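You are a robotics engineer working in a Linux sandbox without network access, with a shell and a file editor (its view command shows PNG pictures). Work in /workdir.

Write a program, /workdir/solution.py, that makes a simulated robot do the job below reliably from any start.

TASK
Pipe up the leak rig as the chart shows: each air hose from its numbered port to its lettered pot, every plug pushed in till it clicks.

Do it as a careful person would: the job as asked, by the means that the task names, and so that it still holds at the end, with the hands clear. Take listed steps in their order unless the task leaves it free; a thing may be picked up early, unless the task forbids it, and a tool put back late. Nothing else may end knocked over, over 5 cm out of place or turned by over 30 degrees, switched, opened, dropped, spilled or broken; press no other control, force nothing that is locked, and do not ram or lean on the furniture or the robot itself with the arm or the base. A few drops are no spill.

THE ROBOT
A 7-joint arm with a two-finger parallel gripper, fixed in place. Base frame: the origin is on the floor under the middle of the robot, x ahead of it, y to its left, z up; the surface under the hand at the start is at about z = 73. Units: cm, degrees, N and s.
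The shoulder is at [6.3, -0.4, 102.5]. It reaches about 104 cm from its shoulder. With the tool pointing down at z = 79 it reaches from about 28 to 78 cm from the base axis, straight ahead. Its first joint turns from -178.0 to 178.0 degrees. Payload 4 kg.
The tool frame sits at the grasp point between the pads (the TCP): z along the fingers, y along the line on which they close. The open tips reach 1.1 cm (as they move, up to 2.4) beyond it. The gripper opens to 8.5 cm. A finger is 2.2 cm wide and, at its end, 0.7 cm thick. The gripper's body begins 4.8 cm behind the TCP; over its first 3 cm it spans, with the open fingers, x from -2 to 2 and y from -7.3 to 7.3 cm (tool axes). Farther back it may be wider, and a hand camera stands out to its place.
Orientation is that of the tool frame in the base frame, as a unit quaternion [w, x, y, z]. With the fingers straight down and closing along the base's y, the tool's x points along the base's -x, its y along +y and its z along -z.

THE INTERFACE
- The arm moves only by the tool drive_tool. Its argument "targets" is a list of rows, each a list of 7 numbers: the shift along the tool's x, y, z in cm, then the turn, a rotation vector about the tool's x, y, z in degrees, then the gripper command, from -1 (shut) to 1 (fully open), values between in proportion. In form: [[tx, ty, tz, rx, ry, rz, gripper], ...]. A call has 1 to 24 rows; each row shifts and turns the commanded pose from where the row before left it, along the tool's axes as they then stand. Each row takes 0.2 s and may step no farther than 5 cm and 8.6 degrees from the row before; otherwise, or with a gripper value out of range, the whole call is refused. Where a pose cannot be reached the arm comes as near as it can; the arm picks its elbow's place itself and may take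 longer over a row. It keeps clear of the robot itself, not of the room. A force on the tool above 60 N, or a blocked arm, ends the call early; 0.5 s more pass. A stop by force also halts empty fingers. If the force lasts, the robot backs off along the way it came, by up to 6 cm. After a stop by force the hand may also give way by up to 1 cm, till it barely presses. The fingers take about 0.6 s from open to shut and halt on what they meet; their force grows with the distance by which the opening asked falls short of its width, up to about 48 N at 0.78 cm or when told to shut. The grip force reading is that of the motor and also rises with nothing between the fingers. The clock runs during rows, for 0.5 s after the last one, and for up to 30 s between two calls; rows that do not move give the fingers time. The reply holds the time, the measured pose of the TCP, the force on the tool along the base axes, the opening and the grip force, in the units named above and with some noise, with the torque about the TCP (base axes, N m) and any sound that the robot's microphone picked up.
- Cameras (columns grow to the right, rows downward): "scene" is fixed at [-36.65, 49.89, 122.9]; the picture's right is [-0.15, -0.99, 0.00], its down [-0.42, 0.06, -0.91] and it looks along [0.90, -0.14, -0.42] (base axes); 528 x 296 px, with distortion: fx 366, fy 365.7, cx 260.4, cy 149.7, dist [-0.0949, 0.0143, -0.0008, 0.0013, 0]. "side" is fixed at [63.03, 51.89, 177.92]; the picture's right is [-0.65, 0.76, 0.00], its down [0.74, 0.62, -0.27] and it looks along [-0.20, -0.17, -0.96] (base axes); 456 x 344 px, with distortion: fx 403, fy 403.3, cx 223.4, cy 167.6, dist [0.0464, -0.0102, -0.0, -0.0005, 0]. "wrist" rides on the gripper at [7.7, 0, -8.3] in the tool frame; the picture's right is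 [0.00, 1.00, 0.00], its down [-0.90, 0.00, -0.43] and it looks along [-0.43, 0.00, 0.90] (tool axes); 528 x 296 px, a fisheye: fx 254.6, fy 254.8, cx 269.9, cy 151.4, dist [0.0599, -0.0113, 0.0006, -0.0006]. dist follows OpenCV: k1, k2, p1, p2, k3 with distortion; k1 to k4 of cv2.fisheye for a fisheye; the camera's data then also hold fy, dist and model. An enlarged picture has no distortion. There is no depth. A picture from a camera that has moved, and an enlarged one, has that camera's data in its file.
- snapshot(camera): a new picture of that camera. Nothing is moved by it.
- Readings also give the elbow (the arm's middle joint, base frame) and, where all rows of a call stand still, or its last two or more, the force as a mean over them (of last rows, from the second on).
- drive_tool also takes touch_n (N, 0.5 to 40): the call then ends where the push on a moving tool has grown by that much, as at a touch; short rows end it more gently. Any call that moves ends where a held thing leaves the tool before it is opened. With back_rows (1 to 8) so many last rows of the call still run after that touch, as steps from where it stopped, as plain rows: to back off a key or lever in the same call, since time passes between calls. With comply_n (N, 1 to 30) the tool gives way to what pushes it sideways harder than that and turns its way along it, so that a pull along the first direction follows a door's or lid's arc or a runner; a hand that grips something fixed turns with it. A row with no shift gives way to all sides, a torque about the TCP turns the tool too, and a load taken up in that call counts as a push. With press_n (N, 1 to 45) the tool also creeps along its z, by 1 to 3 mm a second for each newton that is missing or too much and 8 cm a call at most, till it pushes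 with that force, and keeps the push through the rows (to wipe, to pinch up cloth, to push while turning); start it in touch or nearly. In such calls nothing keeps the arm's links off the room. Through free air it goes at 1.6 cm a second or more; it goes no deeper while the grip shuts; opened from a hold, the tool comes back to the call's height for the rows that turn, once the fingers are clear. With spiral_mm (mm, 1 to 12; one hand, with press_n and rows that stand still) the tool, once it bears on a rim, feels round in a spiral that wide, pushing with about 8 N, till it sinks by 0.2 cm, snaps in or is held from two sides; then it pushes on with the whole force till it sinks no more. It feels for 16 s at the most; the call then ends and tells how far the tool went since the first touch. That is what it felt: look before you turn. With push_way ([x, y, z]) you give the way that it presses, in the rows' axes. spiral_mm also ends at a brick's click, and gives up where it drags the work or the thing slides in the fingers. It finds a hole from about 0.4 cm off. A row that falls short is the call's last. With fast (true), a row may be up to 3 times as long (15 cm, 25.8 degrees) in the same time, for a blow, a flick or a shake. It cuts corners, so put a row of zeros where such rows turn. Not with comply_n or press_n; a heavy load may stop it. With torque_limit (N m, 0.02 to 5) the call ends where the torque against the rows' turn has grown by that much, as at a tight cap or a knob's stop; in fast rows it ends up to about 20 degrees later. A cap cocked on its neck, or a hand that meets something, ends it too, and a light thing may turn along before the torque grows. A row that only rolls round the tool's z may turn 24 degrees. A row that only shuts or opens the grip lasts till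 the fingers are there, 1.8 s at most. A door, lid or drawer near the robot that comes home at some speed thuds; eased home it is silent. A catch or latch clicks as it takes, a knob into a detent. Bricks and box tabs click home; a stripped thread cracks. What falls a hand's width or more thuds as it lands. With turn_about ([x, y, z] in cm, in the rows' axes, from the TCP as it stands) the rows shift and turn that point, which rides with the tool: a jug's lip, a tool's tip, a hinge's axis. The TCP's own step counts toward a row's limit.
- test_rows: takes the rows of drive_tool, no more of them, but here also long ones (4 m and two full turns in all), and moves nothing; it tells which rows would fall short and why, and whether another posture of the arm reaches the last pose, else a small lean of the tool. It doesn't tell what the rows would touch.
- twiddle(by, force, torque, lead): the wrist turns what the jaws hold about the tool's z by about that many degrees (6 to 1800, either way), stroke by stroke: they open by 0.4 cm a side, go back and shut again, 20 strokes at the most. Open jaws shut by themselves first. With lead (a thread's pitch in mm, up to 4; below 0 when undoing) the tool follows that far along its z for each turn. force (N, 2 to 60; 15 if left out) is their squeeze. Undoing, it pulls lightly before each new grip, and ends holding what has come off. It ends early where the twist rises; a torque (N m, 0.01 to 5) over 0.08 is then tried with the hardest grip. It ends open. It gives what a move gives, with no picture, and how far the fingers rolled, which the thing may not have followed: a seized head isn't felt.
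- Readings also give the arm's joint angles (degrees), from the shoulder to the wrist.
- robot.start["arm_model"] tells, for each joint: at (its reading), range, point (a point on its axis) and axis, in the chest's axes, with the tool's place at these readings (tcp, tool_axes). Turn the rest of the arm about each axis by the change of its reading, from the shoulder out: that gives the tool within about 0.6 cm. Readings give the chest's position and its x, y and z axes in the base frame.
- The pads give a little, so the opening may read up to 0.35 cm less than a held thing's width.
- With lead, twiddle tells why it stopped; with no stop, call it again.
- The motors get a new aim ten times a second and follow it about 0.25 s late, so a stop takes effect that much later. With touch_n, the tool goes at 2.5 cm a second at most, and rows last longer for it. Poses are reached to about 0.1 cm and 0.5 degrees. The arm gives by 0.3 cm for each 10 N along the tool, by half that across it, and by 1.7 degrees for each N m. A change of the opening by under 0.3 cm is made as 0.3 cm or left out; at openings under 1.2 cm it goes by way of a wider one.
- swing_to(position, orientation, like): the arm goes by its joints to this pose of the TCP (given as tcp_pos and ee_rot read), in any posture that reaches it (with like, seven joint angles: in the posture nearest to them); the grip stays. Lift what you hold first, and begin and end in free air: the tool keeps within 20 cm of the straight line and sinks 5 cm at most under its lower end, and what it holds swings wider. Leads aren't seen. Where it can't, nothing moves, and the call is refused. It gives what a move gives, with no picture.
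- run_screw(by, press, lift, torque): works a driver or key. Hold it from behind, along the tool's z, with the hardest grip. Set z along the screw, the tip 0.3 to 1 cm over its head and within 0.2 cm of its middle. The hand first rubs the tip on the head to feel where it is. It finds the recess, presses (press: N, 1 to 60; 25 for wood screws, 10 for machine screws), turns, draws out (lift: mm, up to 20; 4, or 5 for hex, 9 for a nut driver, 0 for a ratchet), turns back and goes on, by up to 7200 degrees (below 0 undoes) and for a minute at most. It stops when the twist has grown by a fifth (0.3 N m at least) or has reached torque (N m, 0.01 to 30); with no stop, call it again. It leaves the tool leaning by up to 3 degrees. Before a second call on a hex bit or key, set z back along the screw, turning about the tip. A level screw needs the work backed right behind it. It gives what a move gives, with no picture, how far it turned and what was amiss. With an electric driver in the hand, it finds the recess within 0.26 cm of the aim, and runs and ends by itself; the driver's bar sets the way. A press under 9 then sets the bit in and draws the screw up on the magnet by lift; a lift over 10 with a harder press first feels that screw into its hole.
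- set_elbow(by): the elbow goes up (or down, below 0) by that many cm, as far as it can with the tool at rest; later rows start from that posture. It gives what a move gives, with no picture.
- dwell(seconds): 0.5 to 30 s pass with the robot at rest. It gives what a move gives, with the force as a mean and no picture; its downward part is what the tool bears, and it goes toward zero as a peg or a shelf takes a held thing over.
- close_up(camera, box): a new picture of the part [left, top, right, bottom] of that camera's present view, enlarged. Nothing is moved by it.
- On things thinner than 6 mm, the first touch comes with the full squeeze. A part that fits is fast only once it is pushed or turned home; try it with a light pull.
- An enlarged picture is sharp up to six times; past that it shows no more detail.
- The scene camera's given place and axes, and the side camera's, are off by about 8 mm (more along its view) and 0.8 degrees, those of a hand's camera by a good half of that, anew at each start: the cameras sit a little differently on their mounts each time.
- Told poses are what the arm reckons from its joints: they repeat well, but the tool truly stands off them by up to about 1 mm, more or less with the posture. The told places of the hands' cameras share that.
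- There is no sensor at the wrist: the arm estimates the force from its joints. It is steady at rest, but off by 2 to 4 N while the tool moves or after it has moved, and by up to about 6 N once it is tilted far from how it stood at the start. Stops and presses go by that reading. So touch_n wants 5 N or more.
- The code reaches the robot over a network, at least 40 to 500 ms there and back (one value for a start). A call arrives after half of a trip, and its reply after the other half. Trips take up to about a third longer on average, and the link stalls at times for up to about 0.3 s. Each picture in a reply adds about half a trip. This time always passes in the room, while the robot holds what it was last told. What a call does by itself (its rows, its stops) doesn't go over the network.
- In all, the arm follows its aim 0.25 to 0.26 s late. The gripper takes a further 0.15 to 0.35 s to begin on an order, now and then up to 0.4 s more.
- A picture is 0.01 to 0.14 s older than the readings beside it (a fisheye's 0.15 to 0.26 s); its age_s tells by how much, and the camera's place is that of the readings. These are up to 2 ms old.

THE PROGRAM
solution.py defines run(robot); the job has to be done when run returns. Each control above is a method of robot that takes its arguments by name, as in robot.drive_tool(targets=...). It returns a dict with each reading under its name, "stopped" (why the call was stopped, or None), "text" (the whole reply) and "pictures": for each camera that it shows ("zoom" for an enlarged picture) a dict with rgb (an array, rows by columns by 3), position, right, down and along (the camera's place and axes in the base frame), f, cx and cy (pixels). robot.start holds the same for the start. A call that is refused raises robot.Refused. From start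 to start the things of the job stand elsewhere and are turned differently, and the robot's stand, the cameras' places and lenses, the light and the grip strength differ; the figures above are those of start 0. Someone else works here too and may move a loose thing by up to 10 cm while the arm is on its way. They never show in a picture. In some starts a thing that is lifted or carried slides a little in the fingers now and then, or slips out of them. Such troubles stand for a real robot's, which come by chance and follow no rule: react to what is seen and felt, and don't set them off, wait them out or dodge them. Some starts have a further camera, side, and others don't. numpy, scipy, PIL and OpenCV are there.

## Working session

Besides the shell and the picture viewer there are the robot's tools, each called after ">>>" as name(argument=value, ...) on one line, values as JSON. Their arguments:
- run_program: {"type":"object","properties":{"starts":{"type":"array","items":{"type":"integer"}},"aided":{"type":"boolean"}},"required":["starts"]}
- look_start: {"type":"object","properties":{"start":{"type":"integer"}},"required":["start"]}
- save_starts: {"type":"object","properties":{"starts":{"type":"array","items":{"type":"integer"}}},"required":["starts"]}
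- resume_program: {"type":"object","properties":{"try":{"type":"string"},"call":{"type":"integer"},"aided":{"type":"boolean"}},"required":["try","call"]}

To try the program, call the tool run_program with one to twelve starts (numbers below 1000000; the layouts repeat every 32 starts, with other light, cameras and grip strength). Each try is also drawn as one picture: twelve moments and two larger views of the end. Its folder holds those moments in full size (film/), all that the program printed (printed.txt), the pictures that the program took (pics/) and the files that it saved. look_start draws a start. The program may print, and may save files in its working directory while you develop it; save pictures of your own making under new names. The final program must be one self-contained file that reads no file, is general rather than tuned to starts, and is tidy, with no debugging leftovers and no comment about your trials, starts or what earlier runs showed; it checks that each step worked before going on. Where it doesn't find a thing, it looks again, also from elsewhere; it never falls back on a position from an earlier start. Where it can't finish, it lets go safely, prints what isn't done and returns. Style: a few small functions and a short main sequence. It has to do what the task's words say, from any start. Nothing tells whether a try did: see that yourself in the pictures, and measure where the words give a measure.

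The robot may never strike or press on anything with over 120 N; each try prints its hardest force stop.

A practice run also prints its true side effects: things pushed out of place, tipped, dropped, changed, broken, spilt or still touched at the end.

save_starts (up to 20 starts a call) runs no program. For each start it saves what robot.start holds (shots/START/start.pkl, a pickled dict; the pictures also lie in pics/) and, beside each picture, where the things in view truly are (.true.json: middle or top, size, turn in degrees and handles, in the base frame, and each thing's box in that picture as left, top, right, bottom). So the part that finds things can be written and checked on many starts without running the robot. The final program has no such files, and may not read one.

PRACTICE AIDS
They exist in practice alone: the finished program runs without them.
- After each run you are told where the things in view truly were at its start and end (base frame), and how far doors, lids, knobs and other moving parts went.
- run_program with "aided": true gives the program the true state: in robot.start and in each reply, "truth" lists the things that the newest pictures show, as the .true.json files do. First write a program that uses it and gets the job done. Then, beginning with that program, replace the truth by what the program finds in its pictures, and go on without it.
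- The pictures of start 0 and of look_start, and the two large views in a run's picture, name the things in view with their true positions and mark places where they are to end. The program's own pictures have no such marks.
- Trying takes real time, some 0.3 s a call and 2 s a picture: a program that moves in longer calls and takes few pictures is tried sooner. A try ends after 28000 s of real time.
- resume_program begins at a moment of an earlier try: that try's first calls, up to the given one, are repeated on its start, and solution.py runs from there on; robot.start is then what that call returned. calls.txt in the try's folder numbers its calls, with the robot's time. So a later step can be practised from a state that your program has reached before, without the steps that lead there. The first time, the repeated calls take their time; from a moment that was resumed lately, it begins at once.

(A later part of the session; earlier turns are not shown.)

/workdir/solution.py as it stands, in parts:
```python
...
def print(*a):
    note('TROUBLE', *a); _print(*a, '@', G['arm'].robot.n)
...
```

```bash
cd /workdir && sed -n 821,1190p lib.py
```

```text
    plugs = []
    for plug in sorted(fits, key=lambda fit: -fit.quality):
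        if plug.quality > 0.4 and all(norm(plug.centre - other.centre) > 1.3 for other in plugs):
            plugs.append(plug)
    return plugs[:2]


def hose_points(bench, colour, points):
    """Those points that lie on the table or, for a hose that has been handled, hang together as a piece of it."""
    keep = points[:, 2] < bench.origin[2] + 2
    if colour in bench.handled and len(points):
        tree = cKDTree(points)
        labels = connected_components(tree.sparse_distance_matrix(tree, 0.75))[1]
        keep |= np.bincount(labels)[labels] > 80
    return points[keep & (bench.distance(points) > 0.15)]


def read_scene(views, bench, spot, field, wanted):
    """The loose plugs of the wanted colours round the spot; the bench learns where all hoses run."""
    steps = np.arange(-field, field, 0.4)
    voxels = grid(steps, steps, np.arange(0.3, 22 if bench.seated else 9, 0.4))
    voxels = voxels[norm(voxels[:, :2]) < field] + [*spot[:2], bench.origin[2]]
    voxels = voxels[bench.inland(voxels) > -15]
    visible = np.array([view.sample(view.clear, voxels) > 0 for view in views])
    voxels, visible = voxels[visible.sum(axis=0) >= 2], visible[:, visible.sum(axis=0) >= 2]
    depth = np.array([view.sample(np.dstack([depths(view, colour, view.scale(spot)) for colour in COLOURS]), voxels).T
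                      / view.scale(voxels) for view in views])
    plugs = []
    for colour, inside in zip(COLOURS, depth.transpose(1, 0, 2)):
        near = voxels[np.all(visible & (inside > -0.15), axis=0)]
        known = bench.hoses.get(colour, np.empty((0, 3)))
        unseen = ~np.all([view.sample(view.clear, known) for view in views], axis=0)
        bench.hoses[colour] = np.vstack([known[unseen | (norm((known - spot)[:, :2]) > field)],
                                         hose_points(bench, colour, near)])
        if colour in wanted:
            thick = np.where(visible, ramp(inside, 0.25, 0.55), 0.4)
            cores = voxels[(thick.mean(axis=0) > 0.6) & (np.sort(thick, axis=0)[-2] > 0.6)]
            plugs += plugs_among(views, bench, colour, cores[bench.distance(cores) > 0.4])
    return plugs


def views_of(arm, spot, field, swivel=0):
    """Three pictures of the field (a radius) round a spot, from different sides; or none."""
    away, views = bearing(spot - arm.chain.shoulder) + swivel, []
    if arm.opening < FULL_OPENING:
        arm.grip(FULL_OPENING)
    for angle, tilt in ((0, 0.55), (105, 0.35), (-105, 0.35), (60, 0.7), (-60, 0.7)):
        view = arm.look(spot, heading(away + angle) * tilt - UP, max(28, 1.8 * field), field)
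        views += [view] if view else []
        if len(views) == 3:
            return views
    return []


def scan(arm, bench, spot, field, wanted, swivel=0):
    """Look at a spot and return the loose plugs of the wanted colours."""
    views = views_of(arm, spot, field, swivel)
    plugs = read_scene(views, bench, spot, field, wanted) if views else []
    bench.last_seen.update({plug.colour: plug.centre for plug in reversed(plugs)})
    return plugs


def survey(arm, bench):
    """Look either side of the rig for the hoses; where they lie, there is table."""
    for side in (-1, 1):
        scan(arm, bench, bench.world([side * 29, 7, 0]), 22, COLOURS)
    low = bench.soft()[bench.soft()[:, 2] < bench.origin[2] + 1]
    lying = low[cKDTree(low).query_ball_point(low, 1.0, return_length=True) > 4] if len(low) else low
    plate = bench.world(grid((-15.7, 15.7), (-4.9, 16.9), (0,)))
    bench.edges = ConvexHull(np.vstack([plate, bench.chart[0], lying])[:, :2]).equations


def bare_stretches(bench, colour):
    """The middles and directions of the thin, straight bits of a hose."""
    points, found = bench.hoses.get(colour, np.empty((0, 3))), []
    for point in points[bench.distance(points, table=False) > 1.2]:
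        if all(norm(point - middle) > 1.5 for middle, _ in found):
            near = points[norm(points - point) < 2.2]
            spread, axes = np.linalg.eigh(np.cov(near.T, bias=True) + 1e-6 * np.eye(3))
            if len(near) > 15 and spread[0] < 0.1 and spread[1] < 0.33 and spread[2] > 1.1:
                found.append((near.mean(axis=0), axes[:, 2]))
    return np.reshape(found, (-1, 2, 3))


def hose_end(bench, colour, anchor):
    """The farthest bit that shows of a hose, or None."""
    middles = bare_stretches(bench, colour)[:, 0]
    if len(middles) < 3:
        return None
    return middles[norm((middles - (bench.socket(anchor) if anchor else bench.origin))[:, :2]).argmax()]


def left_standing(arm, bench, colour, swivel):
    """The plug of this hose that was left in a socket short of its click, if it still stands there."""
    spot = bench.socket(bench.unclicked[colour]) + (FRONT + 0.5) * UP
    views = views_of(arm, spot, 13, swivel)
    if views:
        read_scene(views, bench, spot, 13, [])
        plug = fit_plug(views, Plug(colour, spot, -UP, 0), stiffness=1.0, nod=1.0)
        if plug.quality > 0.1 and can_be(bench, plug):
            return [plug]
    return []


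def search_spots(bench, last, anchor):
    """Spots and fields to look at for a plug: where it last lay, then all round the rig."""
    first = last, 13 + 3 * min(len(bench.tried), 3)
    if anchor:
        first = (2 * last + bench.socket(anchor)) / 3 + 2 * UP, 18
    around = bench.world([(0, 6, 2), (-29, 7, 0), (29, 7, 0), (0, 26, 0), (30, 24, 0), (-30, 24, 0), (42, 8, 0)])
    return [first, *[(spot, 20) for spot in around[np.argsort(norm(around - last))]]]


def find_plugs(arm, bench, colour, anchor, go):
    """The loose plugs of a hose; none if only the hose itself shows.  Every other go searches on even then."""
    swivel, end = (0, 40, -40)[go % 3], None
    plugs = colour in bench.unclicked and (left_standing(arm, bench, colour, swivel)
                                           or left_standing(arm, bench, colour, swivel + 50))
    if plugs:
        return plugs
    bench.unclicked.pop(colour, None)
    for spot, field in search_spots(bench, bench.last_seen.pop(colour, bench.origin), anchor):
        plugs = scan(arm, bench, spot, field, [colour], swivel)
        if not plugs and end is None and (end := hose_end(bench, colour, anchor)) is not None:
            plugs = scan(arm, bench, (end + spot) / 2, 22, [colour], swivel + 50)
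        if plugs:
            return plugs
        if end is not None and go % 2 == 0:
            break
    if end is None:
        raise Trouble(f"the {colour} hose was not found")
    farther = hose_end(bench, colour, anchor)
    bench.last_seen[colour] = end if farther is None else farther
    return []


def sits_home(views, bench, socket):
    """Whether the views show the plug standing right down on this socket."""
    home = Plug(bench.seated[socket], bench.socket(socket) + FRONT * UP, -UP, 0)
    seen = fit_plug(views, home, stiffness=1.0, nod=1.0)
    return seen.quality > 0.05 and norm(seen.centre - home.centre) < 0.35


def inspect_rig(arm, bench):
    """See how the hoses now run over the rig, and strike off any plug that is not home in two looks."""
    spot = bench.world([0, 6.5, 9])
    views = views_of(arm, spot, 19)
    for socket in [name for name in bench.seated if not (views and sits_home(views, bench, name))]:
        closer = views_of(arm, bench.socket(socket) + 2 * UP, 8, swivel=40)
        if closer and not sits_home(closer, bench, socket):
            print(f"the plug is not home in socket {socket}")
            bench.last_seen[bench.seated.pop(socket)] = bench.socket(socket)
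    if views:
        read_scene(views, bench, spot, 19, [])


# ---------------------------------------------------------------- planning

def hold_at(slant, depth=0.6, proud=True):
    """A plug at a slant to the fingers, its axis that deep inside their corner.

    It is held by its middle, or with the barrel's front proud of the fingers so that it can be pushed home."""
    sine, cosine = np.sin(np.radians(slant)), np.cos(np.radians(slant))
    axis, back = np.array([sine, 0, cosine]), np.array([cosine, 0, -sine])
    along = (FINGER_CORNERS @ axis).max() + 0.4 - FRONT if proud else 1.4 * cosine - (FRONT + BACK) / 2
    return Hold(axis * along + back * ((FINGER_CORNERS @ back).min() + depth + 0.1), axis)


def pivoted(hold, angle, about=0.0):
    """The hold with the plug turned between the pads, about a point of its axis."""
    axis = turn([0, angle, 0]) @ hold.axis
    return Hold(hold.centre + about * (hold.axis - axis), axis)


def tip_of(hold):
    return hold.centre + TIP * hold.axis


def lead(hold):
    """How far the plug's tip is ahead of the fingers."""
    return ((tip_of(hold) - FINGER_CORNERS) @ hold.axis).min()


def tool_holding(hold, axis, side):
    """The tool's axes when the held plug points along the axis and the hand leans to that side of it."""
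    return frame(axis, side) @ frame(hold.axis, -UP).T


def way_up(tool):
    """As near to straight up as the fingers can go without brushing what is between them."""
    return unit(across(UP, tool[..., 1]))


def hand_room(bench, tcp, tool, opening):
    """For hand poses: the room from solid things, and a cost for coming near them with the hand's body."""
    spheres = hand_spheres(opening)
    gaps = bench.distance(placed(spheres, tcp, tool)) - spheres[:, 3]
    return gaps.min(axis=-1), 2 * np.clip(1.2 - gaps[..., spheres[:, 2] < -3].min(axis=-1), 0, None)


def hand_brushing(bench, tcp, tool, opening, soft):
    spheres = hand_spheres(opening)
    return bench.brushing(placed(spheres, tcp, tool), spheres[:, 3] + 0.3, soft)


def sidestep(bench, socket, far_end):
    """The way out from the rig by which a hose's second plug comes down clear of hoses that hang over its socket."""
    hoses = bench.local(bench.soft()) - SOCKETS[socket]
    overhung = np.sum((norm(hoses[:, :2]) < 3.5) & (hoses[:, 2] > 2)) > 3
    second = far_end[2] > bench.origin[2] + 2
    return bench.axes[:, 1] * (3.0 if socket.isalpha() else -3.0) * (overhung and second)


def best_insertion(arm, bench, hold, socket, far_end, whim):
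    """The side to which the hand leans over a socket, and the plug's place and the posture just before; or None."""
    leans, hose_way = heading(np.arange(0, 360, 10)), unit((far_end - bench.socket(socket)) * [1, 1, 0])
    tool = tool_holding(hold, -UP, leans)
    tcp = bench.socket(socket) + UP * max(FRONT, TIP - lead(hold)) - tool @ hold.centre
    room, tight = hand_room(bench, tcp + 0.3 * UP, tool, 2.6)
    brushed = hand_brushing(bench, tcp + np.outer([0, 2, 5], UP)[:, None], tool, 2.6, bench.soft()).mean(axis=0)
    shyness = 0.8 if far_end[2] > bench.socket(socket)[2] else 0.3   # a hose from higher up can wrap round the nose
    costs = tight + 1.2 * brushed + 2 * np.clip(leans @ hose_way + shyness, 0, None) ** 2 + 0.5 * leans @ whim
    aside = sidestep(bench, socket, far_end)
    free = hand_room(bench, tcp + aside + 2 * UP, tool, 1.5)[0] > 0.3
    before = tcp + np.outer(free, aside) + 4 * UP
    best = arm.best_posture(before, tool, np.where(room > 0, costs + norm(aside) * ~free, np.inf), margin=None)
    if best is None or lead(hold) <= 0.8:
        return None
    return Insertion(leans[best[0]], before[best[0]] + tool[best[0]] @ hold.centre, *best[1:])


def inserting_holds(arm, bench, socket, far_end, whim):
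    """The slanted holds with which a plug can be put into the socket, and their costs."""
    insertions = {slant: best_insertion(arm, bench, hold_at(slant), socket, far_end, whim)
                  for slant in (20, 28, 35, 42, 50, 58, 66)}
    costs = {slant: insertion.cost for slant, insertion in insertions.items() if insertion}
    return [(hold_at(slant, depth), cost - min(costs.values()) + abs(slant - 38) / 15 + 1 - depth)
            for slant, cost in costs.items() for depth in (0.6, 1.0)]


def level_hold(slant, depth, side, shift=0.0):
    """A hold by the barrel's middle, or that far behind it, with the camera on one side or the other."""
    centre, axis = np.array(hold_at(slant, depth, proud=False)) * [side, side, 1]
    return Hold(centre + shift * axis, axis)


def moving_holds():
    """The holds with which a plug can be carried, and their costs."""
    return [(level_hold(slant, depth, side, shift), abs(slant - 90) / 40 + 1 - depth + 2 * abs(shift))
            for slant, depth, side, shift in product(range(60, 136, 15), (0.3, 0.6), (1, -1), (0, 0.8, -0.8))]


def pinching_holds(depths):
    """The holds with which a hose can be taken by a bare stretch, and their costs."""
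    return [(level_hold(slant, depth, side), abs(slant - 90) / 40 - depth)
            for slant, depth, side in product((70, 90, 110), depths, (1, -1))]


def grasps_of(bench, plug, hold, opening):
    """The ways to come to a plug for this hold: directions out, tool axes, TCPs and costs."""
    rolls = np.array([0, 7, -7, 14, -14, *range(22, 345, 15)])
    sides = turn(np.outer(rolls, plug.axis)) @ unit(across(UP + 0.01 * bench.axes[:, 0], plug.axis))
    tool = tool_holding(hold, plug.axis, sides)
    tcp = plug.centre - tool @ hold.centre
    good = (tool[:, 2, 2] < -0.3) & (np.abs(tool[:, 2, 1]) < 0.75) & (hand_room(bench, tcp, tool, opening)[0] > 0.04)
    good[good] = hand_room(bench, tcp[good], tool[good], 2 * BARREL_RADIUS)[0] > -0.05
    outs = np.vstack([way_up(tool[good]), sides[good], -tool[good, :, 2]])
    tool, tcp = np.tile(tool[good], (3, 1, 1)), np.tile(tcp[good], (3, 1))
    path = tcp + np.array([0, 0.7, 2, 4, 6])[:, None, None] * outs
    room, tight = hand_room(bench, path, tool, opening)
    own, others = bench.hoses.get(plug.colour, np.empty((0, 3))), bench.soft(without=plug.colour)
    offsets = own - plug.centre
    own = own[(norm(across(offsets, plug.axis)) > 1.25) | (np.abs(offsets @ plug.axis + 0.5) > 3.2)]
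    brushed = sum(weight * hand_brushing(bench, path, tool, opening, soft) for weight, soft in ((5, own), (2, others)))
    pads = placed(grid((-0.8, 0, 0.8), (-1, 1), (2.0, 1.2, 0.4, -0.4, -1.1)), tcp, tool)
    pinched = bench.brushing(pads, np.full(30, 0.5), np.vstack([own, others]))
    costs = brushed.mean(axis=0) + tight[0] + 2 * (pinched + np.abs(tool[:, 2, 1])) + 1 - outs[:, 2]
    return zip(*(values[room.min(axis=0) > 0.04] for values in (outs, tool, tcp, costs)))


def best_grasp(arm, bench, plugs, holds, whim):
    """The best way to take one of the plugs with one of the holds, or None."""
    options = []
    for plug, (hold, hold_cost), opening in product(plugs, holds, (3.4, 2.6, 2.0)):
        failures = sum(norm(plug.centre - place) < 2 for place in bench.tried)
        extra = hold_cost + (3.4 - opening) ** 2 / 2 + 2 * (1 - plug.quality) + 3 * failures
        options += [(plug, hold, opening, out, tool, tcp, cost + extra + tool[:, 2] @ whim)
                    for out, tool, tcp, cost in grasps_of(bench, plug, hold, opening)
                    if arm.chain.stretch(np.array([tcp, tcp + 3 * out]), tool).max() < 0.985]
    options = sorted(options, key=lambda option: option[-1])[:400]
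    best = options and arm.best_posture(*(np.array([option[i] for option in options]) for i in (5, 4, 6)), margin=None)
    return Grasp(*options[best[0]][:5], *best[1:]) if best else None


def best_pinch(arm, bench, colour, plugs, whim):
    """The best way to take the hose itself behind a loose plug, close to it if the other is plugged in; or None."""
    ends = plugs or [Plug(colour, bench.last_seen[colour], np.zeros(3), 0)]
    lying, raised, farthest = [], [], 8.5 if colour in bench.seated.values() else np.inf
    for middle, axis in bare_stretches(bench, colour):
        on_table = middle[2] < bench.origin[2] + 0.8
        if on_table:
            middle, axis = np.append(middle[:2], bench.origin[2] + HOSE_RADIUS), unit(axis * [1, 1, 0])
        end = min(ends, key=lambda end: norm(end.centre - middle))
        to_end = end.centre - middle
        behind = to_end @ end.axis if plugs else norm(to_end)
        if behind > 3.5 and norm(to_end) < farthest:
            stretch = Plug(colour, middle, axis * np.copysign(1, axis @ to_end), 2 - norm(to_end) / 4)
            (lying if on_table else raised).append(stretch)
    grasps = [best_grasp(arm, bench, stretches, pinching_holds(depths), whim)
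              for stretches, depths in ((lying, [0.06]), (raised, [0.5, 0.9]))]
    return min(filter(None, grasps), key=lambda grasp: grasp.cost, default=None)


def crowding(bench, points, colour):
    """A cost for laying a hose along these points: near other hoses, solid things or the table's edge."""
    soft = bench.soft(without=colour)
    hoses = cKDTree(soft).query(points)[0] if len(soft) else np.inf
    return (np.clip(5 - hoses, 0, None) + np.clip(6 - bench.distance(points, table=False), 0, None)
            + 2 * np.clip(2 - bench.inland(points), 0, None)).mean(axis=-1)


def awkward_to_take(arm, bench, spots, axes, hold=hold_at(42)):
    """A cost for holding plugs that lie at these spots."""
    tool = tool_holding(hold, axes, UP)
    tcp = spots - tool @ hold.centre
    room = hand_room(bench, tcp + 0.3 * UP, tool, 3.4)[0]
    return 36 * np.clip(np.abs(arm.chain.stretch(tcp, tool) - 0.65) - 0.16, 0, None) + 6 * (room < 0.2)


def overboard(bench, spots):
    """A cost for a plug that trails at these spots: it could swing off the front of the table."""
    return 0.15 * bench.inland(spots - 8 * bench.axes[:, 1]).clip(None, 0) ** 2


def trailing_ways(arm, bench, colour, socket, whim):
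    """The ways in which a hose in this socket could lie out on the table, best first, with their costs."""
    axes, anchor = heading(np.arange(0, 360, 7.5)), bench.socket(socket)
    corridor = far_end_of(bench, socket, axes[:, None], np.array([17, 20, 22, 24, 27])[:, None])
    overhead = anchor + axes[:, None] * np.array([4, 7, 10, 13])[:, None] + np.outer([6, 6, 4, 1], UP)
    spots = far_end_of(bench, socket, axes)
    costs = (crowding(bench, corridor, colour) + awkward_to_take(arm, bench, spots, axes) + overboard(bench, spots)
             + 0.3 * bench.brushing(overhead, np.full(4, 3.0), bench.soft(without=colour)) + axes @ whim)
    return axes[np.argsort(costs)], np.sort(costs)


def far_end_of(bench, socket, way, reach=22):
    """Where the far plug lies when a hose runs from the socket that way."""
    return np.append(bench.socket(socket)[:2], bench.origin[2] + BARREL_RADIUS) + reach * way


def straying(bench, spots, axes):
    """A cost for the far plug of a hose drawn out to these spots: it could catch on the rig or swing off the table."""
    trail = spots - axes * np.linspace(0, TRAIL, 5)[:, None, None]
    sides = trail[2] + np.cross(UP, axes) * np.array([9, -9])[:, None, None]
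    return (2 * np.clip(4 - bench.distance(trail, table=False).min(axis=0), 0, None)
            + 2 * np.clip(5 - bench.inland(trail[-1]), 0, None) - 0.6 * bench.inland(sides).min(axis=0).clip(None, 0))


def staging_spots(arm, bench, colour, hold, whim):
    """Places and directions for laying a loose hose out within easy reach, best first, with their costs."""
    choice = grid(np.arange(-45, 46, 3), np.arange(-6, 25, 3), np.arange(0, 360, 20))
    spots, axes = bench.world(np.insert(choice[:, :2], 2, BARREL_RADIUS, axis=1)), heading(choice[:, 2])
    free = (bench.inland(spots) > 0) & (bench.distance(spots, table=False) > 4)
    spots, axes = spots[free], axes[free]
    corridor = spots[:, None] + axes[:, None] * np.array([2, 0, 0, -2, -5, -9, -13, -TRAIL])[:, None]
    costs = (crowding(bench, corridor, colour) + awkward_to_take(arm, bench, spots, axes) + straying(bench, spots, axes)
             + norm(spots - arm.tcp) / 60 + 0.3 * axes @ whim)
    order = np.argsort(costs + np.clip(awkward_to_take(arm, bench, spots, axes, hold) - 3, 0, None))[:60]
    return spots[order], axes[order], costs[order]
```

```bash
cd /workdir && sed -n 1191,1570p lib.py
```

```text
def hose_order(routes):
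    """Hoses that keep to the middle come first; each starts at its outer end, so that the other trails clear."""
    def outward(name):
        return abs(SOCKETS[name][0]), name.isalpha()
    ends = {colour: sorted(pair, key=outward, reverse=True) for colour, pair in routes.items()}
    return sorted(ends.items(), key=lambda item: (outward(item[1][0])[0], outward(routes[item[0]][1])[0]))


# ---------------------------------------------------------------- handling

def look_at_plug(arm, plug):
    """A plug near the fingers as the camera shows it now; only a plain sight may change its tilt."""
    view = arm.picture_at(plug.centre, 4.0)

    def fit(shift, angle, nod):
        start = plug._replace(centre=plug.centre + shift * plug.axis, axis=turn(angle * arm.tool[:, 1]) @ plug.axis)
        return fit_plug([view], start, 1.0, (0.3, 0.12, 0.06), nod)
    seen = fit(0, 0, 0.7)
    if seen.quality < 0.95:
        seen = fit(0, 0, 3.0)
    if seen.quality < 0.7:
        other = max((fit(*start, 1.0) for start in ((1.2, 0), (-1.2, 0), (0, 25), (0, -25))), key=lambda p: p.quality)
        seen = other if other.quality > seen.quality + 0.25 else seen
    return seen


def close_in(arm, bench, grasp, plug, by_way_of):
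    """Bring the open fingers round the plug, from that far out."""
    tool = tool_holding(grasp.hold, plug.axis, -grasp.tool[:, 2])
    tcp = plug.centre - tool @ grasp.hold.centre
    tcp = tcp + UP * np.clip(0.02 - hand_room(bench, tcp, tool, grasp.opening)[0], 0, 0.3)
    if by_way_of:
        arm.line(tcp + by_way_of * grasp.out, tool, grasp.opening, still=2, touch_n=12)
    arm.line(tcp, tool, touch_n=9)
    if norm(arm.tcp - tcp) > 0.6:
        raise Trouble("the fingers met something before they were round the plug")


def come_near(arm, bench, grasp):
    """Bring the half-open hand to 4 cm from the grasp."""
    bench.tried.append(grasp.plug.centre)
    tcp = grasp.plug.centre - grasp.tool @ grasp.hold.centre
    places = tcp + 4 * grasp.out + np.outer([7, 0], unit(grasp.out + UP))
    far, near = arm.chain.refine(np.tile(grasp.q, (2, 1)), places, grasp.tool, pull=0.02, steps=12)[0]
    arm.grip(3.6)
    arm.travel(far)
    arm.swing(near)


def shut_on(arm, radius):
    arm.grip(0)
    if abs(arm.width - 2 * radius) > 0.28:
        raise Trouble(f"the fingers closed to {arm.width} cm instead of {2 * radius}")
    arm.gripped = arm.width


def lift(arm, bench, colour):
    if not arm.line(arm.chain.within_reach(arm.tcp + 4 * way_up(arm.tool), arm.tool), arm.tool, touch_n=30):
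        raise Trouble("the hose could not be lifted")
    bench.hoses.pop(colour, None)
    bench.unclicked.pop(colour, None)
    bench.handled.add(colour)
    arm.trail = [arm.q]


def pick(arm, bench, grasp):
    """Take the plug, following it by eye as the hand comes near, and lift it a little."""
    come_near(arm, bench, grasp)
    plug = look_at_plug(arm, grasp.plug)
    if plug.quality < 0.25 or norm(plug.centre - grasp.plug.centre) > 1.2:
        raise Trouble("the plug is no longer where it was seen")
    close_in(arm, bench, grasp, plug, 2.5)
    for _ in range(2):
        seen = look_at_plug(arm, plug)
        if seen.quality < 0.4 or norm((seen.centre - plug.centre) @ arm.tool * [1, 0.4, 1]) < 0.3:
            break
        plug = seen
        close_in(arm, bench, grasp, plug, 0)
    shut_on(arm, BARREL_RADIUS)
    hold = hold_of(arm, plug)
    lift(arm, bench, plug.colour)
    return look_at_hold(arm, plug.colour, hold)


def pinch(arm, bench, grasp):
    """Take a bare stretch of a hose and lift it a little."""
    come_near(arm, bench, grasp)
    close_in(arm, bench, grasp, grasp.plug, 2.5)
    shut_on(arm, HOSE_RADIUS)
    lift(arm, bench, grasp.plug.colour)
    return grasp.hold


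def hold_of(arm, plug):
    """A gripped plug's pose in the tool frame; the pads keep it midway between them."""
    return Hold((plug.centre - arm.tcp) @ arm.tool * [1, 0, 1], unit(plug.axis @ arm.tool * [1, 0, 1]))


def look_at_hold(arm, colour, hold):
    """The plug's pose in the fingers now; the less plainly it shows, the more the last one counts."""
    seen = look_at_plug(arm, Plug(colour, arm.tcp + arm.tool @ hold.centre, arm.tool @ hold.axis, 0))
    if not arm.holding():
        raise Trouble("the plug slipped out of the fingers")
    centre, axis = hold + ramp(seen.quality, 0.1, 0.7) * (np.array(hold_of(arm, seen)) - hold)
    return Hold(centre, unit(axis))


def hang_and_trail(arm, bench, hold, landing, target, goal):
    """Lift a loose hose clear, lower it till its far plug lies at the landing, and draw it out to the target."""
    start = arm.tcp + arm.tool @ hold.centre
    beneath = np.linspace(start, landing, 12) * [1, 1, 0] + (bench.origin[2] + 3) * UP
    level = bench.origin[2] + (41 if bench.distance(beneath[2:], table=False).min() < 1.5 else 29)
    inward = 5 * unit((bench.origin - start) * [1, 1, 0])
    places = [start + 9 * UP, [*(start + inward)[:2], level], [*(start + landing)[:2] / 2, level],
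              [*landing[:2], level], landing + 19 * UP, 0.9 * landing + 0.1 * target + 10 * UP,
              0.4 * landing + 0.6 * target + 6 * UP, target]
    arm.carry(hold, np.array(places), (0, 0.25, 0.65, 1, 1, 1, 1, 1), goal)


def arch_over(arm, hold, anchor, target, goal, slack=1.0):
    """Take a hose that is fast at the anchor over to the target, lower the less slack there is."""
    start = arm.tcp + arm.tool @ hold.centre
    places = [anchor + (end - anchor) * [share, share, 0] + rise * slack * UP
              for end, share, rise in ((start, 0.8, 7), (start, 0.45, 16), (target, 0.45, 18), (target, 0.9, 11))]
    arm.carry(hold, np.array([*places, target]), (0.1, 0.45, 0.85, 1, 1), goal)


def let_go(arm, opening=3.0):
    """Take the load off, open the fingers, and draw the hand back and up."""
    arm.trail = []
    arm.line(arm.tcp, arm.tool)
    arm.grip(max(opening, arm.opening))
    for back, up in ((3, 1.5), (2, 8)):
        if not arm.line(arm.chain.within_reach(arm.tcp - back * arm.tool[:, 2] + up * UP, arm.tool), touch_n=12):
            arm.line(arm.chain.within_reach(arm.tcp - 6 * arm.tool[:, 2], arm.tool), touch_n=12)


def put_back(arm):
    """After a step that failed: take a plug that is still held back the way it came, set it down and let go."""
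    if arm.trail and arm.holding():
        arm.line(arm.tcp, arm.tool)
        arm.line(arm.tcp + 3 * UP, arm.tool, touch_n=25)
        with suppress(Trouble):
            for posture in reversed(arm.trail):
                arm.swing(posture)
        arm.line(arm.tcp - UP * max(0, arm.room(arm.q[None])[0]), touch_n=8)
    let_go(arm)


def lay_down(arm, bench, colour, hold, anchor, whim, reach=22):
    """Lay what is held on the table, where the plug can be taken at a slant."""
    if anchor:
        ways, costs = (np.repeat(values[:12], 9, axis=0) for values in trailing_ways(arm, bench, colour, anchor, whim))
        spots, axes = far_end_of(bench, anchor, ways, reach), heading(bearing(ways) + np.tile(range(-60, 61, 15), 12))
        costs = costs + np.sum(4 * (ways - axes) * ways, axis=1) - axes @ whim
    else:
        spots, axes, costs = staging_spots(arm, bench, colour, hold, whim)
    tool = tool_holding(hold, axes, UP)
    tcp = spots - tool @ hold.centre
    room = hand_room(bench, tcp + 1.5 * UP, tool, 2.6)[0]
    best = arm.best_posture(tcp + 4 * UP, tool, np.where(room > 0, 3 * costs, np.inf), margin=None)
    if best is None:
        raise Trouble("there is no place to lay the plug down")
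    i, goal, _ = best
    if anchor:
        arch_over(arm, hold, bench.socket(anchor), spots[i] + 4 * UP, goal, slack=reach / 22)
    else:
        hang_and_trail(arm, bench, hold, spots[i] - TRAIL * axes[i], spots[i] + 4 * UP, goal)
    arm.line(tcp[i] + UP * max(0, 1.6 - room[i]), tool[i], touch_n=8)
    bench.last_seen[colour] = spots[i]
    let_go(arm, 2.6)


def push(arm, hold, mouth, lean, at_rest, limit):
    """Push straight down, giving way sideways, up to that force or a lesser one after a click; return the depth."""
    tool = tool_holding(hold, -UP, lean)
    for _ in range(25):
        force, depth = arm.force - at_rest, (mouth - arm.tcp - arm.tool @ tip_of(hold))[2]
        if force[2] > (min(limit, 32) if "snap" in arm.heard else limit) or depth > 1.8:
            break
        step = 0.04 * force * [1, 1, 0] - UP * (0.2 if force[2] < 12 else 0.3)
        if not arm.line(arm.aim[0] + step, arm.aim[1] @ turn(turn_between(arm.tool, tool)), still=2):
            break
    return depth


def push_home(arm, hold, mouth, lean, at_rest):
    """Push ever harder till it clicks, circling the hand in between to free a nose that binds; return the depth."""
    for limit, radius in ((29, 0.5), (31, 0.6), (32, 0.7), (33, 0.7)):
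        if push(arm, hold, mouth, lean, at_rest, limit) < 1.5 and "snap" not in arm.heard:
            arm.circle(radius)
    return push(arm, hold, mouth, lean, at_rest, 44)


def feel_for_hole(arm, bench, hold, mouth, lean):
    """Try the nose on the socket, allowing for the plug to have turned; return its hold and the force at rest."""
    tries = product((0, -0.22, 0.22), (0, -6, 6, -12, 12))
    for aside, angle in sorted(tries, key=lambda offsets: np.hypot(40 * offsets[0], offsets[1])):
        guess = pivoted(hold, angle)
        tool = tool_holding(guess, -UP, lean)
        touching = mouth - tool @ tip_of(guess) + aside * tool[:, 1]
        if hand_room(bench, touching - 0.5 * UP, tool, 1.5)[0] < 0 or not arm.holding():
            continue
        arm.line(touching + 0.6 * UP, tool, touch_n=15)
        arm.line(arm.aim[0] - 0.45 * UP, still=3)
        at_rest = arm.force
        touch, depth = (push(arm, guess, mouth, lean, at_rest, limit) for limit in (2.5, 12))
        if touch > 0.72 and "snap" not in arm.heard:
            raise Trouble("the plug has shifted in the fingers")
        if depth > min(touch + 0.09, 0.55):
            return guess, at_rest
        arm.line(arm.tcp + 0.6 * UP, tool)
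    raise Trouble("the plug did not find the hole")


def rock(arm, bench, hold, mouth, lean, at_rest):
    """If the nose jams in the hole, tilt the hand about it till it goes on; return the hold that this shows."""
    for angle in (0, 5, -5, 10, -10, 0):
        guess = pivoted(hold, angle, about=TIP)
        tool = tool_holding(guess, -UP, lean)
        if hand_room(bench, mouth - tool @ tip_of(guess) - 0.5 * UP, tool, 1.5)[0] > 0:
            arm.line(arm.aim[0] + (arm.aim[1] - tool) @ tip_of(guess), tool, still=2)
            if push(arm, guess, mouth, lean, at_rest, 18) > 0.58:
                break
    return guess


def nose_is_in(arm):
    """Whether the held plug keeps the hand from moving sideways, as it does with its nose in a hole."""
    middle, tool, reached = arm.tcp + 0.15 * UP, arm.tool, []
    for shift in (0, 0.4, -0.4, 0):
        arm.line(middle + shift * tool[:, 1], tool, still=3)
        reached.append(arm.tcp @ tool[:, 1])
    return np.ptp(reached) < 0.35


def push_on_shoulder(arm, hold, mouth, lean):
    """Push a plug that stands in its socket home from behind, with the fingertips shut on its tail."""
    axis = max(hold.axis, hold_at(50).axis, key=lambda axis: axis[2])
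    behind = Hold(np.array([0.9, 0, 2.2]) - BACK * axis, axis)
    tool = tool_holding(behind, -UP, lean)
    arm.trail = []
    arm.line(arm.tcp, arm.tool)
    arm.grip(2.6)
    arm.line(mouth + (FRONT + 1.1) * UP - tool @ behind.centre, tool, touch_n=12)
    arm.grip(1.0)
    arm.line(arm.aim[0] - 0.2 * UP, still=3)
    at_rest = arm.force
    if push(arm, behind, mouth, lean, at_rest, 3) < 1:
        arm.grip(0)
        push_home(arm, behind, mouth, lean, at_rest)


def click_home(arm, bench, colour, hold, socket, lean):
    """Finish off a plug that stands in its socket between the fingers, and let go of it."""
    if "snap" not in arm.heard:
        push_on_shoulder(arm, hold, bench.socket(socket), lean)
    let_go(arm)
    if "snap" not in arm.heard:
        raise Trouble("the plug did not click")
    del bench.unclicked[colour]
    bench.seated[socket], bench.tried = colour, []


def seat(arm, bench, colour, hold, socket, lean):
    """Feel the held plug's nose into the socket and push it in till it clicks."""
    hold, mouth, arm.heard = look_at_hold(arm, colour, hold), bench.socket(socket), ""
    if lead(hold) < 0.7:
        raise Trouble("the plug has slid too far back in the fingers")
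    arm.line(arm.aim[0] + UP * (mouth + 0.6 - arm.tcp - arm.tool @ tip_of(hold)), touch_n=15)
    hold, at_rest = feel_for_hole(arm, bench, hold, mouth, lean)
    bench.unclicked[colour] = socket
    hold = rock(arm, bench, hold, mouth, lean, at_rest)
    depth = push_home(arm, hold, mouth, lean, at_rest)
    if "snap" not in arm.heard and (depth < 0.55 or not nose_is_in(arm)):
        raise Trouble("the plug did not get past the socket's mouth")
    click_home(arm, bench, colour, hold, socket, lean)


def press_again(arm, bench, grasp, socket):
    """Come from the side of this grasp to a plug that was left short of its click, and push it home."""
    arm.heard = ""
    come_near(arm, bench, grasp)
    close_in(arm, bench, grasp, grasp.plug, 2.5)
    click_home(arm, bench, grasp.plug.colour, grasp.hold, socket, -grasp.tool[:, 2])


def shift_hose(arm, bench, colour, plugs, anchor, whim, rival):
    """Lay the hose out better, by a plug or by the hose itself, unless the rival grasp will do; tell whether it was."""
    to_beat = rival.cost if rival else np.inf
    fetch = best_grasp(arm, bench, plugs, moving_holds(), whim) if to_beat > 11 else None
    to_beat = min(to_beat, fetch.cost + 9 if fetch else np.inf)
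    drag = best_pinch(arm, bench, colour, plugs, whim) if to_beat > 15 else None
    if drag and drag.cost + 13 < to_beat:
        lay_down(arm, bench, colour, pinch(arm, bench, drag), anchor, whim, reach=16)
    elif fetch and fetch.cost + 9 <= to_beat:
        lay_down(arm, bench, colour, pick(arm, bench, fetch), anchor, whim)
    elif rival:
        return False
    else:
        raise Trouble(f"the {colour} plug can't be reached")
    return True


def plug_in(arm, bench, colour, socket, anchor, go):
    """One go at putting a loose plug of this hose into the socket; it may only bring the plug within reach.

    The more goes have failed, the more a changing whim sways the choices."""
    whim = heading(137.0 * go) * np.clip(go - 1, 0, 3)
    plugs = find_plugs(arm, bench, colour, anchor, go)
    if not plugs and go < 2:
        raise Trouble("no loose plug shows")
    way = trailing_ways(arm, bench, colour, socket, whim)[0][0]
    far_end = bench.socket(anchor) if anchor else far_end_of(bench, socket, way)
    grasp = best_grasp(arm, bench, plugs, inserting_holds(arm, bench, socket, far_end, whim), whim)
    if grasp and bench.unclicked.get(colour) == socket and go % 2:
        return press_again(arm, bench, grasp, socket)
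    if shift_hose(arm, bench, colour, plugs, anchor, whim, grasp):
        return None
    hold = pick(arm, bench, grasp)
    insertion = best_insertion(arm, bench, hold, socket, far_end, whim)
    if not insertion:
        return lay_down(arm, bench, colour, hold, anchor, whim)
    if anchor:
        arch_over(arm, hold, far_end, insertion.target, insertion.q)
    else:
        hang_and_trail(arm, bench, hold, far_end, insertion.target, insertion.q)
        bench.last_seen[colour] = far_end
    return seat(arm, bench, colour, hold, socket, insertion.lean)


def connect(arm, bench, colour, sockets, goes):
    """Plug in both ends of a hose, with that many goes at each, and look the rig over."""
    for socket, other in (sockets, sockets[::-1]):
        for go in goes:
            if socket in bench.seated:
                break
            try:
                plug_in(arm, bench, colour, socket, other if other in bench.seated else None, go)
            except (Trouble, arm.robot.Refused) as trouble:
                print(f"{colour} hose, socket {socket}: {trouble}")
                put_back(arm)
            if colour not in bench.last_seen:
                return
    inspect_rig(arm, bench)


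def look_round(arm, bench):
    """Find the rig, the chart and the hoses, and return the chart's routes."""
    for _ in range(3):
        try:
            find_rig(arm, bench)
            find_chart(arm, bench)
            measure_rig(arm, bench)
            routes = read_chart(arm, bench)
            survey(arm, bench)
            return routes
        except Trouble as trouble:
            print(f"looking round: {trouble}")
    raise Trouble("the rig and its chart could not be made out")


def run(robot):
    bench = Bench(table=73.0)
    arm = Arm(robot, bench)
    try:
        hoses = hose_order(look_round(arm, bench))
        for goes, (colour, sockets) in product((range(8), range(8, 12), range(12, 15)), hoses):
            if not all(socket in bench.seated for socket in sockets):
                connect(arm, bench, colour, sockets, goes)
    except (Trouble, robot.Refused) as trouble:
        print(f"stopped: {trouble}")
        put_back(arm)
    missing = [socket for socket in SOCKETS if socket not in bench.seated]
    print(f"not done: no plug is home in {', '.join(missing)}" if missing else "all ten plugs are home")
```

```bash
cd /workdir && cp lib.py solution.py && cp lib.py old/lib_049.py && python3 -c "import solution; print(solution.run)" && md5sum solution.py lib.py
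```

```text
<function run at 0x7fd48dfb3f60>
7a8fac0d7272cb359126a7adfe6df579  solution.py
7a8fac0d7272cb359126a7adfe6df579  lib.py
```

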